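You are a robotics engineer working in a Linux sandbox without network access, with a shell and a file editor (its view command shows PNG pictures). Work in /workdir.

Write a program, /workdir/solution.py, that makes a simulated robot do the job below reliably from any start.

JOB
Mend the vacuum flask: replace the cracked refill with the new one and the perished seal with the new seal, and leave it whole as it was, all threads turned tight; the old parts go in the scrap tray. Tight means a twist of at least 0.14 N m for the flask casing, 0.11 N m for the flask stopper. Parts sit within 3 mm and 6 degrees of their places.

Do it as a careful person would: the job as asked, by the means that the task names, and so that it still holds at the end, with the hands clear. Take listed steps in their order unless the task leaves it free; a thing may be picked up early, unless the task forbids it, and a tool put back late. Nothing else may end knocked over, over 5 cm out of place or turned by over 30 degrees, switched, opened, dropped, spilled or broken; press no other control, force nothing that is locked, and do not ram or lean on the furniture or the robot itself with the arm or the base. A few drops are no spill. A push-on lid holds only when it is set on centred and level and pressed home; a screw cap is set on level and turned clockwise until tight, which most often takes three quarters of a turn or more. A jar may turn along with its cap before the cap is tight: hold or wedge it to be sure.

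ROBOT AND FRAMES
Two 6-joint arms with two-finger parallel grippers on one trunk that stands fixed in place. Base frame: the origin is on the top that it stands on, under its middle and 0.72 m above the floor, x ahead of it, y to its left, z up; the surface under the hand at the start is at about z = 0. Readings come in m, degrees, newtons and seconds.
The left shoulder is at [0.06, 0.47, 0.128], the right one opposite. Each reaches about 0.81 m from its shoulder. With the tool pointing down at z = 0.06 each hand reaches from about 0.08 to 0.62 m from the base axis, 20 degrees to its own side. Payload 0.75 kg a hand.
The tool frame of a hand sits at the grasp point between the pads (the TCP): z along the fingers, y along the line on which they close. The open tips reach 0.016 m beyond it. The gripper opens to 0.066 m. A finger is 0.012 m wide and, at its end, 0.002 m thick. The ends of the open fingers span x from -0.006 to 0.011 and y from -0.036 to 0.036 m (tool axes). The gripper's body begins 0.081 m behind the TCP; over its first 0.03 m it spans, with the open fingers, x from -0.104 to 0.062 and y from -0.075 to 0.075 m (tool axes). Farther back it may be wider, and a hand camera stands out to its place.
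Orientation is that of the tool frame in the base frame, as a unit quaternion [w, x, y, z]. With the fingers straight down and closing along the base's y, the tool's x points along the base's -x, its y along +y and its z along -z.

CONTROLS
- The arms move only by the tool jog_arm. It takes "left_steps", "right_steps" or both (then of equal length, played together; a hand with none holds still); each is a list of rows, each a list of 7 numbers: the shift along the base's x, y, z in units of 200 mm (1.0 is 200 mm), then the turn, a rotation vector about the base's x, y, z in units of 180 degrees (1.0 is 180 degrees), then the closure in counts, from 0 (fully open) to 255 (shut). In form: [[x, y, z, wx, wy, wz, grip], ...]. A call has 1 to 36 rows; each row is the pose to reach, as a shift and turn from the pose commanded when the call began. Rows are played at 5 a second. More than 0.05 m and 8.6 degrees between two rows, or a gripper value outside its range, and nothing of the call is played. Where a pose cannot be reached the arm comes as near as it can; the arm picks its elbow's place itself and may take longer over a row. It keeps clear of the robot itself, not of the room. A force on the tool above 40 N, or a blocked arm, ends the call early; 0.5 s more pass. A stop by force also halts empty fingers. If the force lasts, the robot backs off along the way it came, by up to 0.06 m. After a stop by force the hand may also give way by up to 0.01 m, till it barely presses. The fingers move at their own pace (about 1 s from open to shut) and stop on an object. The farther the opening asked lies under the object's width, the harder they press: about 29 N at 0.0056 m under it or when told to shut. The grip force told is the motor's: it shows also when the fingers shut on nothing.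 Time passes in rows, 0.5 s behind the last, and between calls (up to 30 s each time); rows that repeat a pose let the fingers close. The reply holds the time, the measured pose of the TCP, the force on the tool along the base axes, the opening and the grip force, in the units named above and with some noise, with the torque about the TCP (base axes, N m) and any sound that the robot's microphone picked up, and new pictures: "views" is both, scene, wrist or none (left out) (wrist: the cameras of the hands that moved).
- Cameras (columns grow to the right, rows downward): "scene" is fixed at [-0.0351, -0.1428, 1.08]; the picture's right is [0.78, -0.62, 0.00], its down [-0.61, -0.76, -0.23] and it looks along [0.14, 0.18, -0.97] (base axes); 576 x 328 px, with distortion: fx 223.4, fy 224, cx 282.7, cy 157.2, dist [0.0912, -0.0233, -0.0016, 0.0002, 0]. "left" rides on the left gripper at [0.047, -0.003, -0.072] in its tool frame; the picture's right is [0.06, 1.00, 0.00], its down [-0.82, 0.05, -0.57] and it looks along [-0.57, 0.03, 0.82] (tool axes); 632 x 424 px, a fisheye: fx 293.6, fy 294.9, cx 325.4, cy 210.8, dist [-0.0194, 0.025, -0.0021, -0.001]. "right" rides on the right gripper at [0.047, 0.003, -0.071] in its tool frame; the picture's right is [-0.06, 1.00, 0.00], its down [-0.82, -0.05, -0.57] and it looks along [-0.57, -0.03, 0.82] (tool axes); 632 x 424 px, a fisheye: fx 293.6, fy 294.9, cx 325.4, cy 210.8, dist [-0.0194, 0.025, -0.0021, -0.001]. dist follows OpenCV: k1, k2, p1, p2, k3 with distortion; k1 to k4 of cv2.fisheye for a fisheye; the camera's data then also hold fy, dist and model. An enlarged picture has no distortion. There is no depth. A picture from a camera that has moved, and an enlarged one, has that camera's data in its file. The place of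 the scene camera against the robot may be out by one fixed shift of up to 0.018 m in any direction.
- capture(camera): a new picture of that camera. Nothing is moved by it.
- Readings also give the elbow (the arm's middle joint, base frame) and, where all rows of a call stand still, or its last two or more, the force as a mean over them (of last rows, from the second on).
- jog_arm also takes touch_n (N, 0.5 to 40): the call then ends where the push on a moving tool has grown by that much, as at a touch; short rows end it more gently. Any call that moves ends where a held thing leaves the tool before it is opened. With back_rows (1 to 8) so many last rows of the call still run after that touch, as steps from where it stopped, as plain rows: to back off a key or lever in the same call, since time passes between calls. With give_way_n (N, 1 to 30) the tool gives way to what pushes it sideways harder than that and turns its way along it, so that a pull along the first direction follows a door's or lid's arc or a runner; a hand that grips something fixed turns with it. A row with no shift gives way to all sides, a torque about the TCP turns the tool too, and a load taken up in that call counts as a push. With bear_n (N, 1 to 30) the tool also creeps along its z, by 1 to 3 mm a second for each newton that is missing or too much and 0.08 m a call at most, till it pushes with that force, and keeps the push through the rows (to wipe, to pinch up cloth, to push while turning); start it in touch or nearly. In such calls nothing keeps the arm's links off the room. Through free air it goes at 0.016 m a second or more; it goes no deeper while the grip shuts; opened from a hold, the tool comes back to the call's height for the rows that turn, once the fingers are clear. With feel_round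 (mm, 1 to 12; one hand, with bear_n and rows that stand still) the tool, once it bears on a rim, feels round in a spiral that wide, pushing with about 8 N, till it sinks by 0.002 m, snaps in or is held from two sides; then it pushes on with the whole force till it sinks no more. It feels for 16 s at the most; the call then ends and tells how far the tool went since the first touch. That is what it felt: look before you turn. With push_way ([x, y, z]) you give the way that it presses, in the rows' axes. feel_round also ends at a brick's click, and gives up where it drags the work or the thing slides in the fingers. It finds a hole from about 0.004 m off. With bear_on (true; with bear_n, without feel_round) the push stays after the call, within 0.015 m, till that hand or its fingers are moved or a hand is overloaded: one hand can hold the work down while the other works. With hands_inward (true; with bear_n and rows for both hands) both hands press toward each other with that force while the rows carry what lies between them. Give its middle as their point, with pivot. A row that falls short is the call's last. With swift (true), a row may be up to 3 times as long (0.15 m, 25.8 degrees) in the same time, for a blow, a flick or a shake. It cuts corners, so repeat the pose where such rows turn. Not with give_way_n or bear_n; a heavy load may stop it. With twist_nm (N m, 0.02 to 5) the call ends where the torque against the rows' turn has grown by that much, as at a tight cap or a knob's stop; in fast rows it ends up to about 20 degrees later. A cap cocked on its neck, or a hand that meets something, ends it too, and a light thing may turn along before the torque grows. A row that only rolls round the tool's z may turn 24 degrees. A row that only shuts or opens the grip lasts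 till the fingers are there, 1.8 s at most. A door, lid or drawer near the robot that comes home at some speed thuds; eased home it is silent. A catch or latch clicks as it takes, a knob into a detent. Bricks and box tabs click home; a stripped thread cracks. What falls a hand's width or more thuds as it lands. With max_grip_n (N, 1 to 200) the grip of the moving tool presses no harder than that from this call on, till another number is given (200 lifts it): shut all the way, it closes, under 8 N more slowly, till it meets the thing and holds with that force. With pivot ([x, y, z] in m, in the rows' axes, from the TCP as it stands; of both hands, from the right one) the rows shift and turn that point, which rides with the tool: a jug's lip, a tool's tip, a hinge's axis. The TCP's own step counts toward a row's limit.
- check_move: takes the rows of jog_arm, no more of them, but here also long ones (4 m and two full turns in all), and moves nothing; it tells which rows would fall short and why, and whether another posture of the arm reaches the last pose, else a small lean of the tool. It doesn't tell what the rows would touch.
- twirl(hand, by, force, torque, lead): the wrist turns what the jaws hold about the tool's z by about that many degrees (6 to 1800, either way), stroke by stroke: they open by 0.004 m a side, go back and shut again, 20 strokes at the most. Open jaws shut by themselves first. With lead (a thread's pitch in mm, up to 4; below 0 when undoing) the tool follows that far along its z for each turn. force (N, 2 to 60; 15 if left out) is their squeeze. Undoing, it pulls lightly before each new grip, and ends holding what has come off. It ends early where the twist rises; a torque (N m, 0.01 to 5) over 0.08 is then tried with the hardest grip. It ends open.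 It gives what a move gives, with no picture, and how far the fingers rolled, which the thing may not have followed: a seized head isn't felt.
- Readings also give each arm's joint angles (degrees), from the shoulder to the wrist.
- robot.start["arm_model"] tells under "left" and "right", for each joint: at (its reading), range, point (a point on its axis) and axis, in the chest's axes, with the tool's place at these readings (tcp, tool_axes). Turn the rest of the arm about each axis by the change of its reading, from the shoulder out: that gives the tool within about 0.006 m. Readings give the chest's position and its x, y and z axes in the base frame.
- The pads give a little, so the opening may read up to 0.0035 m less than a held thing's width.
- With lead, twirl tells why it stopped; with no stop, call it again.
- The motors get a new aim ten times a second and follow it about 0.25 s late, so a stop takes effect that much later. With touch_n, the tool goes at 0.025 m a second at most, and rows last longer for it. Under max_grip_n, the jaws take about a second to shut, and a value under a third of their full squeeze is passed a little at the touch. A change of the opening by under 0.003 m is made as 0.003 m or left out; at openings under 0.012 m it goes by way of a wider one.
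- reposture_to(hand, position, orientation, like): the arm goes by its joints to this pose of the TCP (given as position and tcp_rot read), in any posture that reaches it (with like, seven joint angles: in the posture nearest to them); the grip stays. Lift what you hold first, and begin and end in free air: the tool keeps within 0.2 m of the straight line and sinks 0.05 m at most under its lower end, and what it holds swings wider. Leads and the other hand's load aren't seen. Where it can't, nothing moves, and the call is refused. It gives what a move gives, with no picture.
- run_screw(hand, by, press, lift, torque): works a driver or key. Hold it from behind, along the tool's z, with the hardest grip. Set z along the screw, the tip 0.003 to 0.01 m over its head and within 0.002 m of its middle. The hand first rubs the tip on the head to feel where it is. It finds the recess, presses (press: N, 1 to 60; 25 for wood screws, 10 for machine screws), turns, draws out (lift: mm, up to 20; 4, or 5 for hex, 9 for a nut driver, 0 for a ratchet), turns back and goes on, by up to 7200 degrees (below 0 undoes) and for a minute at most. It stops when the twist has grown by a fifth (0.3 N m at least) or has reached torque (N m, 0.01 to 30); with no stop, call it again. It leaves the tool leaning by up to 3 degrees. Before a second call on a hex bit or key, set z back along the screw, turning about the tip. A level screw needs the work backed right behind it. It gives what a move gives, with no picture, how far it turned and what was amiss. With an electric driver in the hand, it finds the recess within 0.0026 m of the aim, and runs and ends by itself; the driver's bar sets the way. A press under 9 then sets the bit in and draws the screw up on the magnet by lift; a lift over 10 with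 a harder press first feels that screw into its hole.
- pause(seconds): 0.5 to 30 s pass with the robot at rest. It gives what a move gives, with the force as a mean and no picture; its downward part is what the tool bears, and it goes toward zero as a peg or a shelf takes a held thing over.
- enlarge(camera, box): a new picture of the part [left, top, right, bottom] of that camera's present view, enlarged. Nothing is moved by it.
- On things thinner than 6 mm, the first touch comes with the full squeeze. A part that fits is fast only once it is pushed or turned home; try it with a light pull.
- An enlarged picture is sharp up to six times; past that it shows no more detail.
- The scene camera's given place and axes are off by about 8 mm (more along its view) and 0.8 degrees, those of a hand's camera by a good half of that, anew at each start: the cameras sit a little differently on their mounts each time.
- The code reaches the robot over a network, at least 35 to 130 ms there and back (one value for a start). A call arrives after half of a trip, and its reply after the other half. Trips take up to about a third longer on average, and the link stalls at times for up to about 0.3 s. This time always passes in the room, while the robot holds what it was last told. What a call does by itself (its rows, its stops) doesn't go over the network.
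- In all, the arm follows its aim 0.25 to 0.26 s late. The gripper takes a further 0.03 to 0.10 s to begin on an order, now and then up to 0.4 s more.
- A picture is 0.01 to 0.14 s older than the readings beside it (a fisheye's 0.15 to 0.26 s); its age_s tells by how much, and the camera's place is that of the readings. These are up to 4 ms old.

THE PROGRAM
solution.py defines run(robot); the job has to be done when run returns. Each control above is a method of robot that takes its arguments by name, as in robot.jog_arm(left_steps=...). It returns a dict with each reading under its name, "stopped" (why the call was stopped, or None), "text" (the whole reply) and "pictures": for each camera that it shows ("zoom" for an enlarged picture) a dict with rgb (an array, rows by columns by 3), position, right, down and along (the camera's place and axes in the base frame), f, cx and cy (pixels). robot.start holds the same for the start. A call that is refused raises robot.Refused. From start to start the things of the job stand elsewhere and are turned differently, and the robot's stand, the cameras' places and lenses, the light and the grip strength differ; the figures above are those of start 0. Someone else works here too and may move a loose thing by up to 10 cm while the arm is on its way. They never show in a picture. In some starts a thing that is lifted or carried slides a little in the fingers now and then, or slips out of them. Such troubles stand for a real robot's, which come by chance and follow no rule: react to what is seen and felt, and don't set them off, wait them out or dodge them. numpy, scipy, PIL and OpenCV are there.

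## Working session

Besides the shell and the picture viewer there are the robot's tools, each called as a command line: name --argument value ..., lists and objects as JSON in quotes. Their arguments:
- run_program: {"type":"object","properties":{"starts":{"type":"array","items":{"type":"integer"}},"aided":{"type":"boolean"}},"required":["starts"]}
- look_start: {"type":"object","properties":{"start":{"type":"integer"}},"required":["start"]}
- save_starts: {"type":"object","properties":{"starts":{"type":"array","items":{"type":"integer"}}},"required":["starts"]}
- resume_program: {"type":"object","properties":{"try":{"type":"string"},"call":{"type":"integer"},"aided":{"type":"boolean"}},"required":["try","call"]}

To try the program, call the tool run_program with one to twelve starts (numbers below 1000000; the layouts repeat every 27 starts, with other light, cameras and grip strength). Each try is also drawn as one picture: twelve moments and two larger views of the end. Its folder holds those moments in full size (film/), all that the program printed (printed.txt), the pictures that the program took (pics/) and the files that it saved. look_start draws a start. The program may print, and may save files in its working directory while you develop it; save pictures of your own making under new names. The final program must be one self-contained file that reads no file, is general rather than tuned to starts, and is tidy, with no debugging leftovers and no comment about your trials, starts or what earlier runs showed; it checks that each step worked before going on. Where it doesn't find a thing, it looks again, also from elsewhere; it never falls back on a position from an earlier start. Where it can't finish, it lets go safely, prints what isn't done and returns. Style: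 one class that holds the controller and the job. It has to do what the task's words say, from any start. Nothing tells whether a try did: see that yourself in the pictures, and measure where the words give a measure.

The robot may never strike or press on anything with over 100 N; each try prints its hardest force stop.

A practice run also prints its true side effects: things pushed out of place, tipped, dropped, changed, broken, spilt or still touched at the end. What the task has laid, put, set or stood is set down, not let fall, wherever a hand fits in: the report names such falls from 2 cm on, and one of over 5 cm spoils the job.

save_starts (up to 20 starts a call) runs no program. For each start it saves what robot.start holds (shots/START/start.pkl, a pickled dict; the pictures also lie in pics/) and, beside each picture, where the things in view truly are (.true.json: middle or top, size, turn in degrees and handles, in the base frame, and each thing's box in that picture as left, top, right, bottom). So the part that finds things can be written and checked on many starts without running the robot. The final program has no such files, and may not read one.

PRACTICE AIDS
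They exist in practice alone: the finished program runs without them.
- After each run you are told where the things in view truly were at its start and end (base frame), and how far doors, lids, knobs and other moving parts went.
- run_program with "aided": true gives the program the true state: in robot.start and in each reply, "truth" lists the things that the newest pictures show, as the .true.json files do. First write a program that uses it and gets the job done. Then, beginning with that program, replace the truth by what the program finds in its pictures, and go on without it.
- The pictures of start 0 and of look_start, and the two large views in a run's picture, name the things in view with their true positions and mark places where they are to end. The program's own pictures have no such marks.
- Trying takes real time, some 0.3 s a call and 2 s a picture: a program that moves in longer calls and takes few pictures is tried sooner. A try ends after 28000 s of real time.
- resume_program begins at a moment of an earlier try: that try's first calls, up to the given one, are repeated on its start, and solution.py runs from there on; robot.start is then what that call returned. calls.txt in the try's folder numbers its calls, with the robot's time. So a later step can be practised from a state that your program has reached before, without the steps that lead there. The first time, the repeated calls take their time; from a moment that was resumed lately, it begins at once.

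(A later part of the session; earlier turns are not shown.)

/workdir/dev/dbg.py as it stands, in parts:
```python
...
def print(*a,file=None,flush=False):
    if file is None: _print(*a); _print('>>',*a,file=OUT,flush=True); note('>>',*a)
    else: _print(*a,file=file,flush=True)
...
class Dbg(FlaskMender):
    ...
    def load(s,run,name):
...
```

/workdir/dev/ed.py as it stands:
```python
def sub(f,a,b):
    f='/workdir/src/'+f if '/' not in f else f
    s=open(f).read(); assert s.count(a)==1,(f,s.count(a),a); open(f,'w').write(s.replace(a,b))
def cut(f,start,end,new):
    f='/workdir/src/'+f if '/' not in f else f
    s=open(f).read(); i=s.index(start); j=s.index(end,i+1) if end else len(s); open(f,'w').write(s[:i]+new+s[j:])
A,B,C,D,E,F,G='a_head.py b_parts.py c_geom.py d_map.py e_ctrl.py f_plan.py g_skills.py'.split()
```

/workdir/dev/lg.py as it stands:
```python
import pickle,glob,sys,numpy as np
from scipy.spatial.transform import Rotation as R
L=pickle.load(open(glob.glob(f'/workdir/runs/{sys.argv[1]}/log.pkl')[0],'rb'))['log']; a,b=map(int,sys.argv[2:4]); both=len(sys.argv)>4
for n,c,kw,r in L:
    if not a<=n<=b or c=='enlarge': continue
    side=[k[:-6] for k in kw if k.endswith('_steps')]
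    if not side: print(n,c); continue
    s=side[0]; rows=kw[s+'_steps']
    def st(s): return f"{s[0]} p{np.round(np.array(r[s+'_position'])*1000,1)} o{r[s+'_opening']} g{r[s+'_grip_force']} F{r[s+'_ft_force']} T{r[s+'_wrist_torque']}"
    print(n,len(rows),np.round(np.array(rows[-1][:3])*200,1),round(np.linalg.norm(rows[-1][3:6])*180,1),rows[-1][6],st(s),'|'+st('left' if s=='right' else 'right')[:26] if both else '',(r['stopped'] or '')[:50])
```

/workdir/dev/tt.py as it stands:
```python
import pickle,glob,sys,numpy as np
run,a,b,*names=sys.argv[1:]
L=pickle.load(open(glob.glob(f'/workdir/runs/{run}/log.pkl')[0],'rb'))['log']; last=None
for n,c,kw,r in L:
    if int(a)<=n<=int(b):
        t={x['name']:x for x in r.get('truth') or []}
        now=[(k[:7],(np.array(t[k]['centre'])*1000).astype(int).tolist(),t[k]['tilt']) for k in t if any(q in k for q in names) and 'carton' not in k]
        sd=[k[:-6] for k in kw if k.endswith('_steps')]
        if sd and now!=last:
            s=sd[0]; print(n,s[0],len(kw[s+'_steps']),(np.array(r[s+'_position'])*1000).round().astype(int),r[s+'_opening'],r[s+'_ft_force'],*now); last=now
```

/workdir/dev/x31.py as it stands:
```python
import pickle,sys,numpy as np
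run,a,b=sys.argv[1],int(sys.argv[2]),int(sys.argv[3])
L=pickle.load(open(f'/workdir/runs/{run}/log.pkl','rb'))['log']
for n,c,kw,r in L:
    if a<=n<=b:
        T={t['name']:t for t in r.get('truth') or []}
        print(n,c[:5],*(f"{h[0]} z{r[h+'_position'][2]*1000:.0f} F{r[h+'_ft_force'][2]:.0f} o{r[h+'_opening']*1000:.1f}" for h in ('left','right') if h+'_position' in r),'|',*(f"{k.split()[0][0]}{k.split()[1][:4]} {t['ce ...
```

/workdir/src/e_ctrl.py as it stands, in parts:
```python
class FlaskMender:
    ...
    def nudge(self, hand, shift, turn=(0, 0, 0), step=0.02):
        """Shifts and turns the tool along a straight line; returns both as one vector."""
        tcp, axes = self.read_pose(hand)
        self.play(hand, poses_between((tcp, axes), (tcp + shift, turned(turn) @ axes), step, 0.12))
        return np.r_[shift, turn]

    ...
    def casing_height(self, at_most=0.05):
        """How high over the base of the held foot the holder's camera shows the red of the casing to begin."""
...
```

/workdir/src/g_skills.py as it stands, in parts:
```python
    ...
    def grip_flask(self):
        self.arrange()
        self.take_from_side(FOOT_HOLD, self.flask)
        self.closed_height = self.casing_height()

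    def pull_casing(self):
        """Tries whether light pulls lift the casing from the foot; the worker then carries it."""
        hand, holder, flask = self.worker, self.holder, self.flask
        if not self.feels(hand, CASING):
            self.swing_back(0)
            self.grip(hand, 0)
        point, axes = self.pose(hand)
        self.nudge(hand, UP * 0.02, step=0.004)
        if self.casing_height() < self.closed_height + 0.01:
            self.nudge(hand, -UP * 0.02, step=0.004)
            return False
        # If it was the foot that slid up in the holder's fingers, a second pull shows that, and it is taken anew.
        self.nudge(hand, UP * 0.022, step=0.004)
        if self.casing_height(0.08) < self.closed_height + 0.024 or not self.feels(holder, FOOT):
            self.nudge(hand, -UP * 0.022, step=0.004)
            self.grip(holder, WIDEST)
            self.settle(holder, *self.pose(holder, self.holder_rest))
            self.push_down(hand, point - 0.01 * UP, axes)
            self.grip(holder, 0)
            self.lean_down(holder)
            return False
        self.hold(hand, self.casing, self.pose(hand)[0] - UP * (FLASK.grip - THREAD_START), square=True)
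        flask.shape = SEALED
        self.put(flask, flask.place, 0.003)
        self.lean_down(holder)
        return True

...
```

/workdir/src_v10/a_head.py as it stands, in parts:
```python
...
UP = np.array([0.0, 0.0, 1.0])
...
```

```bash
cd /workdir; grep -v "^   T" runs/077_start447/more.txt | cut -c1-150 | head -24; python3 dev/x31.py 077_start447 230 275 | grep -v "pause\|enlar" | cut -c1-120 | head -32
```

```text
   [231] casing edge 29.6
   [234] casing edge 43.0
   [237] casing edge 42.9
[255] pushed True off [-0.2  1.   9.9] r p=[191.6 -79.7 137.6] z=[-1.5 -0.4] F=[-0.2, -1.9, 3.8] T=[0.23, -0.15, 0.0] o=0.0609 gf=33.0
[256] grip l p=[192.4 -84.9  14. ] z=[ 11.6 -48.5] F=[0.1, -1.7, -0.1] T=[0.18, 0.11, -0.03] o=0.0607 gf=32.8
   [266] middle 0.95 off [ 1.8 -3.9] base z 30.0 tilt [-0.1  0.5] hand [0.8 1.7 1.7]
   [271] casing edge 33.0
   [274] casing edge 44.8
   [277] casing edge 56.4
== saved unscrew_casing at call 277 t=381.9
   [285] load r sees CASING 0.95 0.94 off [-1.3  1.2  0. ] tilt [ 0.9 -0.6] was [ 0.3 -0.1]
   [288] load r sees CASING 0.96 0.91 off [-0.1  0.   0. ] tilt [-1.   1.9] was [-1.   1.9]
[299] pushed True off [-0.3  0.5 50.3] r p=[  69.6 -109.9  105.1] z=[-0.1  0.4] F=[-1.1, 0.5, 8.5] T=[-0.09, -0.24, -0.03] o=0.0609 gf=33.2
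== saved park_casing at call 306 t=417.7
| unscrew_casing 277, park_casing 306 | calls 306 t 417.7
232 jog_a l z23 F4 o60.5 r z167 F-10 o61.1 | ffoot 33 y-63 fcasi 124 y-108 fcup 200 y-108
235 jog_a l z36 F14 o60.5 r z181 F-20 o61.1 | ffoot 47 y-63 fcasi 138 y-108 fcup 214 y-108
238 jog_a l z26 F3 o60.5 r z170 F-4 o61.1 | ffoot 36 y-63 fcasi 127 y-108 fcup 203 y-108
239 jog_a l z26 F1 o65.9 r z170 F-2 o60.9 | ffoot 36 y-63 fcasi 127 y-108 fcup 203 y-108
240 jog_a l z18 F3 o65.9 r z170 F-2 o60.9 | ffoot 36 y-63 fcasi 127 y-108 fcup 203 y-108
241 jog_a l z18 F1 o65.9 r z170 F-2 o60.9 | ffoot 36 y-63 fcasi 127 y-108 fcup 203 y-108
242 jog_a l z19 F0 o65.9 r z170 F-2 o60.9 | ffoot 36 y-63 fcasi 127 y-108 fcup 203 y-108
243 jog_a l z20 F-2 o65.9 r z170 F-2 o60.9 | ffoot 36 y-63 fcasi 127 y-108 fcup 203 y-108
244 jog_a l z21 F-2 o65.9 r z170 F-2 o60.9 | ffoot 36 y-63 fcasi 127 y-108 fcup 203 y-108
245 jog_a l z21 F-2 o65.9 r z168 F-2 o60.9 | ffoot 34 y-63 fcasi 125 y-108 fcup 201 y-108
246 jog_a l z22 F-2 o65.9 r z167 F-1 o60.9 | ffoot 33 y-63 fcasi 124 y-108 fcup 200 y-108
247 jog_a l z22 F-1 o65.9 r z162 F-2 o60.9 | ffoot 28 y-63 fcasi 119 y-108 fcup 194 y-108
248 jog_a l z22 F-2 o65.9 r z162 F-1 o60.9 | ffoot 28 y-63 fcasi 118 y-108 fcup 194 y-108
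249 jog_a l z22 F-2 o65.9 r z160 F-0 o60.9 | ffoot 26 y-63 fcasi 117 y-108 fcup 192 y-108
250 jog_a l z22 F-2 o65.9 r z157 F-3 o60.9 | ffoot 23 y-63 fcasi 113 y-108 fcup 189 y-108
251 jog_a l z23 F-1 o65.9 r z156 F0 o60.9 | ffoot 22 y-63 fcasi 113 y-108 fcup 189 y-108
252 jog_a l z23 F-2 o65.9 r z153 F0 o60.9 | ffoot 19 y-63 fcasi 109 y-108 fcup 185 y-108
253 jog_a l z23 F0 o65.9 r z152 F11 o60.9 | ffoot 19 y-63 fcasi 109 y-108 fcup 185 y-108
254 jog_a l z23 F-1 o65.9 r z152 F12 o60.9 | ffoot 18 y-63 fcasi 109 y-108 fcup 185 y-108
255 jog_a l z24 F-1 o65.9 r z152 F4 o60.9 | ffoot 18 y-63 fcasi 109 y-108 fcup 185 y-108
256 jog_a l z24 F-0 o60.7 r z152 F3 o60.9 | ffoot 18 y-63 fcasi 109 y-108 fcup 185 y-108
257 jog_a l z24 F-0 o60.7 r z152 F3 o60.9 | ffoot 19 y-63 fcasi 109 y-108 fcup 185 y-108
258 jog_a l z24 F2 o60.7 r z152 F3 o60.9 | ffoot 19 y-63 fcasi 109 y-108 fcup 185 y-108
259 jog_a l z24 F6 o60.7 r z152 F3 o60.9 | ffoot 19 y-62 fcasi 109 y-108 fcup 185 y-108
260 jog_a l z23 F6 o60.7 r z152 F2 o65.9 | ffoot 18 y-63 fcasi 109 y-108 fcup 185 y-108
261 jog_a l z23 F0 o60.7 r z152 F1 o65.9 | ffoot 18 y-63 fcasi 109 y-108 fcup 184 y-108
262 jog_a l z23 F2 o60.7 r z152 F2 o65.9 | ffoot 18 y-63 fcasi 109 y-108 fcup 184 y-108
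263 jog_a l z23 F3 o60.7 r z152 F0 o65.9 | ffoot 18 y-63 fcasi 109 y-108 fcup 184 y-108
264 jog_a l z23 F8 o60.7 r z152 F1 o65.9 | ffoot 18 y-63 fcasi 109 y-108 fcup 184 y-108
267 jog_a l z23 F7 o60.7 r z144 F-1 o65.9 | ffoot 18 y-63 fcasi 108 y-110 fcup 184 y-110
268 jog_a l z23 F8 o60.7 r z149 F1 o65.9 | ffoot 18 y-63 fcasi 108 y-110 fcup 184 y-110
269 jog_a l z23 F7 o60.7 r z154 F-3 o60.9 | ffoot 18 y-63 fcasi 113 y-41 fcup 189 y-41
```

```bash
cd /workdir; python3 dev/x31.py 077_start447 269 280 | cut -c1-150; for d in runs/076_start4*; do grep -B3 "saved unscrew" $d/more.txt | grep "edge" | tail -2 | awk '{printf "%s ",$4}'; echo -n "| "; done; echo; python3 dev/tt.py 077_start447 269 278 "flask casing" | cut -c1-120
```

```text
269 jog_a l z23 F7 o60.7 r z154 F-3 o60.9 | ffoot 18 y-63 fcasi 113 y-41 fcup 189 y-41
270 pause l z23 F6 o60.7 r z154 F-2 o60.9 | ffoot 18 y-63 fcasi 113 y-40 fcup 189 y-40
271 enlar | ffoot 18 y-63 fcasi 113 y-40 fcup 189 y-40
272 jog_a l z23 F8 o60.7 r z167 F-3 o60.9 | ffoot 18 y-63 fcasi 126 y-40 fcup 202 y-40
273 pause l z23 F8 o60.7 r z168 F-2 o60.9 | ffoot 18 y-63 fcasi 127 y-40 fcup 202 y-40
274 enlar | ffoot 18 y-63 fcasi 127 y-40 fcup 202 y-40 crefi 84 y-63
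275 jog_a l z23 F7 o60.7 r z186 F-4 o60.9 | ffoot 18 y-63 fcasi 145 y-40 fcup 221 y-40 crefi 84 y-63
276 pause l z23 F7 o60.7 r z187 F-5 o60.9 | ffoot 18 y-63 fcasi 146 y-40 fcup 222 y-40 crefi 84 y-63
277 enlar | ffoot 18 y-63 fcasi 146 y-40 fcup 222 y-40 crefi 84 y-63
278 jog_a l z23 F7 o60.7 r z204 F-4 o60.9 | ffoot 18 y-63 fcasi 163 y-40 fcup 238 y-40 crefi 84 y-63
279 jog_a l z23 F7 o60.7 r z227 F-4 o60.9 | ffoot 18 y-63 fcasi 186 y-40 fcup 262 y-40 crefi 84 y-63
280 jog_a l z23 F8 o60.7 r z247 F-4 o60.9 | ffoot 18 y-63 fcasi 206 y-40 fcup 282 y-40 crefi 84 y-63
33.5 42.7 | 33.5 42.7 | 32.5 41.6 | 29.6 42.4 | 29.9 37.9 | | 31.3 38.7 | 33.2 46.7 | 32.7 41.9 | 33.5 46.9 | 30.6 45.5 | 30.3 38.5 | 
269 r 14 [192 -89 154] 0.0609 [-0.6, -3.2, -3.3] ('flask c', [191, -86, 113], 2)
272 r 5 [191 -89 167] 0.0609 [0.0, -2.5, -3.4] ('flask c', [190, -87, 126], 2)
275 r 6 [191 -88 186] 0.0609 [-0.2, -0.9, -4.0] ('flask c', [190, -87, 145], 3)
278 r 3 [189 -86 204] 0.0609 [0.4, 0.4, -4.3] ('flask c', [190, -84, 163], 1)
```

```bash
cd /workdir/dev; cat > /tmp/e.py <<'E'
from ed import *
sub(G,'''        if self.casing_height() < self.closed_height + 0.01:
            self.nudge(hand, -UP * 0.02, step=0.004)''','''        height = self.casing_height()
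        if height < self.closed_height + 0.01:
            self.nudge(hand, -UP * 0.02, step=0.004)''')
sub(G,"self.casing_height(0.08) < self.closed_height + 0.024 or","self.casing_height(0.08) < height + 0.005 or")
E
python3 -c "exec(open('/tmp/e.py').read())"; cd ..; python3 dev/lg.py 076_start445 470 482 | cut -c1-170; grep "\[4[6-9][0-9]\]" runs/076_start445/more.txt | cut -c1-170; python3 - <<'E'
import pickle
L=pickle.load(open('/workdir/runs/076_start445/log.pkl','rb'))['log']
for n,c,kw,r in L:
    if n in(478,479,480): print(n,c,r.get('left_joint angles'),r.get('right_joint angles'),r.get('left_position'),r.get('right_position'),r.get('left_elbow'))
    if n in(478,479,481): print([(t['name'],t['centre']) for t in r['truth'] if 'centre' in t])
E
```

```text
470 capture
471 12 [86.3 36.7 -1.5] 70.1 0 l p[149.8 270.7 331.8] o0.0661 g0.0 F[0.6, -2.7, 1.8] T[0.11, 0.14, 0.01]  
472 pause
473 capture
474 6 [ 75.3 136.    0.8] 1.5 0 l p[227.1 406.8 333.3] o0.0661 g0.0 F[1.6, -2.0, 2.8] T[-0.12, -0.1, 0.0]  
475 21 [ -37.3  124.6 -259.9] 82.0 0 r p[ 185.2 -265.7   85.9] o0.0655 g0.2 F[-0.5, 0.5, 1.8] T[-0.01, 0.07, 0.0]  
476 pause
478 22 [  39.8 -129.6  253.1] 82.1 0 r p[ 226.6 -395.4  336.5] o0.0655 g0.0 F[1.8, 0.5, 2.3] T[-0.08, 0.1, -0.03]  
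479 36 [-154.  -637.9  -21.6] 72.5 0 l p[541.7 299.3 303.7] o0.0658 g0.1 F[-3.6, -0.9, 3.7] T[0.05, -0.05, 0.27]  stopped in row 16 (left hand): the force on the to
480 pause
481 2 [0. 0. 0.] 0.0 0 l p[541.6 299.3 303.5] o0.0658 g0.1 F[-1.0, -1.3, 3.4] T[-0.02, 0.06, 0.23]  
482 2 [0. 0. 0.] 0.0 0 l p[541.6 299.4 303.5] o0.0658 g0.0 F[-1.3, -1.9, 4.3] T[-0.02, 0.04, 0.2]  
[460] grip l p=[ 40.7 206.3  44.2] z=[  0.1 -28.6] F=[0.4, 1.5, -1.0] T=[0.03, 0.04, 0.05] o=0.0 gf=22.6
   [473] tray merit 0.42 err [6. 1.] -1.0
   [473] route right gap 5 to [ 180.1 -273.9   65.9]
   [474] route right gap 5 to [ 180.1 -273.9   65.9]
   [477] fit r FOOT 0.85 off [-0.4 -0.8  1.9] tilt [-0.9 -0.2]
   [477] route right gap 8 to [ 220. -400.  320.]
   [478] route left gap 2 to [ 149.7 -205.2   48. ]
   !! [479] jog_arm ['stopped in row 16 (left hand): the force on the tool passed its limit at 56 N (the readings are from after the']
   [479] at play < follow < travel < travel < take_from_side < take_hold < fetch < fit_new_refill
[479]  l p=[547.6 296.6 294.6] z=[38.6  3.8] F=[-3.6, -0.9, 3.7] T=[0.05, -0.05, 0.27] o=0.0658 gf=0.1
[479]  r p=[ 221.3 -400.1  317.9] z=[-0.8 -0.2] F=[-0.4, -0.5, 1.1] T=[0.0, 0.03, -0.01] o=0.0655 gf=0.1
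   [484] route right gap 4 to [ 180.  -273.8   66. ]
   [485] route right gap 4 to [ 180.  -273.8   66. ]
   [488] fit r FOOT 0.86 off [-0.2 -0.2  0.7] tilt [-0.4  0.1]
   [488] route right gap 7 to [ 220. -400.  320.]
   [489] route left gap 2 to [ 149.7 -205.2   48. ]
   [492] fit l FOOT 0.95 off [-3.6 -0.3  0.1] tilt [0.3 0. ]
478 jog_arm [23.6, -29.8, 0.0, 97.4, -3.2, 113.3, -67.6] [24.1, -29.6, 0.0, 96.5, -0.1, 112.2, -66.7] [0.2262, 0.4084, 0.3326] [0.2266, -0.3954, 0.3365] [-0.0289, 0.509, 0.418]
[('flask foot', [0.187, -0.273, 0.018]), ('new refill', [-0.084, -0.269, 0.073]), ('new seal', [0.026, -0.296, 0.006]), ('flask casing', [0.121, -0.34, 0.079]), ('flask cup', [0.121, -0.34, 0.155]), ('cracked refill', [0.026, 0.165, 0.028]), ('perished seal', [0.027, 0.215, 0.01]), ('mug', [0.45, -0.37, 0.048]), ('leaflet', [0.315, 0.093, 0.133]), ('carton of flask cups', [0.44, -0.6, 0.045]), ('scrap tray', [0.019, 0.174, 0.015])]
479 jog_arm [29.5, 7.5, 0.0, 76.7, -30.0, 62.8, -11.6] [24.1, -29.7, 0.0, 96.7, 0.0, 112.1, -66.7] [0.5417, 0.2993, 0.3037] [0.2265, -0.3955, 0.3359] [0.1461, 0.422, 0.4181]
[('flask foot', [0.187, -0.273, 0.018]), ('new refill', [-0.084, -0.269, 0.073]), ('new seal', [0.026, -0.296, 0.006]), ('flask casing', [0.121, -0.34, 0.079]), ('flask cup', [0.121, -0.34, 0.155]), ('cracked refill', [0.026, 0.165, 0.028]), ('perished seal', [0.027, 0.215, 0.01]), ('mug', [0.45, -0.37, 0.048]), ('leaflet', [0.315, 0.093, 0.133]), ('carton of flask cups', [0.44, -0.6, 0.045])]
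480 pause [29.5, 7.5, 0.0, 76.8, -30.0, 62.7, -11.6] [24.1, -29.7, 0.0, 96.7, 0.0, 112.1, -66.7] [0.5416, 0.2993, 0.3036] [0.2266, -0.3954, 0.3358] [0.1449, 0.4219, 0.4179]
[('flask foot', [0.187, -0.273, 0.018]), ('new refill', [-0.084, -0.269, 0.073]), ('new seal', [0.026, -0.296, 0.006]), ('flask casing', [0.121, -0.34, 0.079]), ('flask cup', [0.121, -0.34, 0.155]), ('cracked refill', [0.026, 0.165, 0.028]), ('perished seal', [0.027, 0.215, 0.01]), ('mug', [0.45, -0.37, 0.048]), ('leaflet', [0.315, 0.093, 0.133]), ('carton of flask cups', [0.44, -0.6, 0.045])]
```

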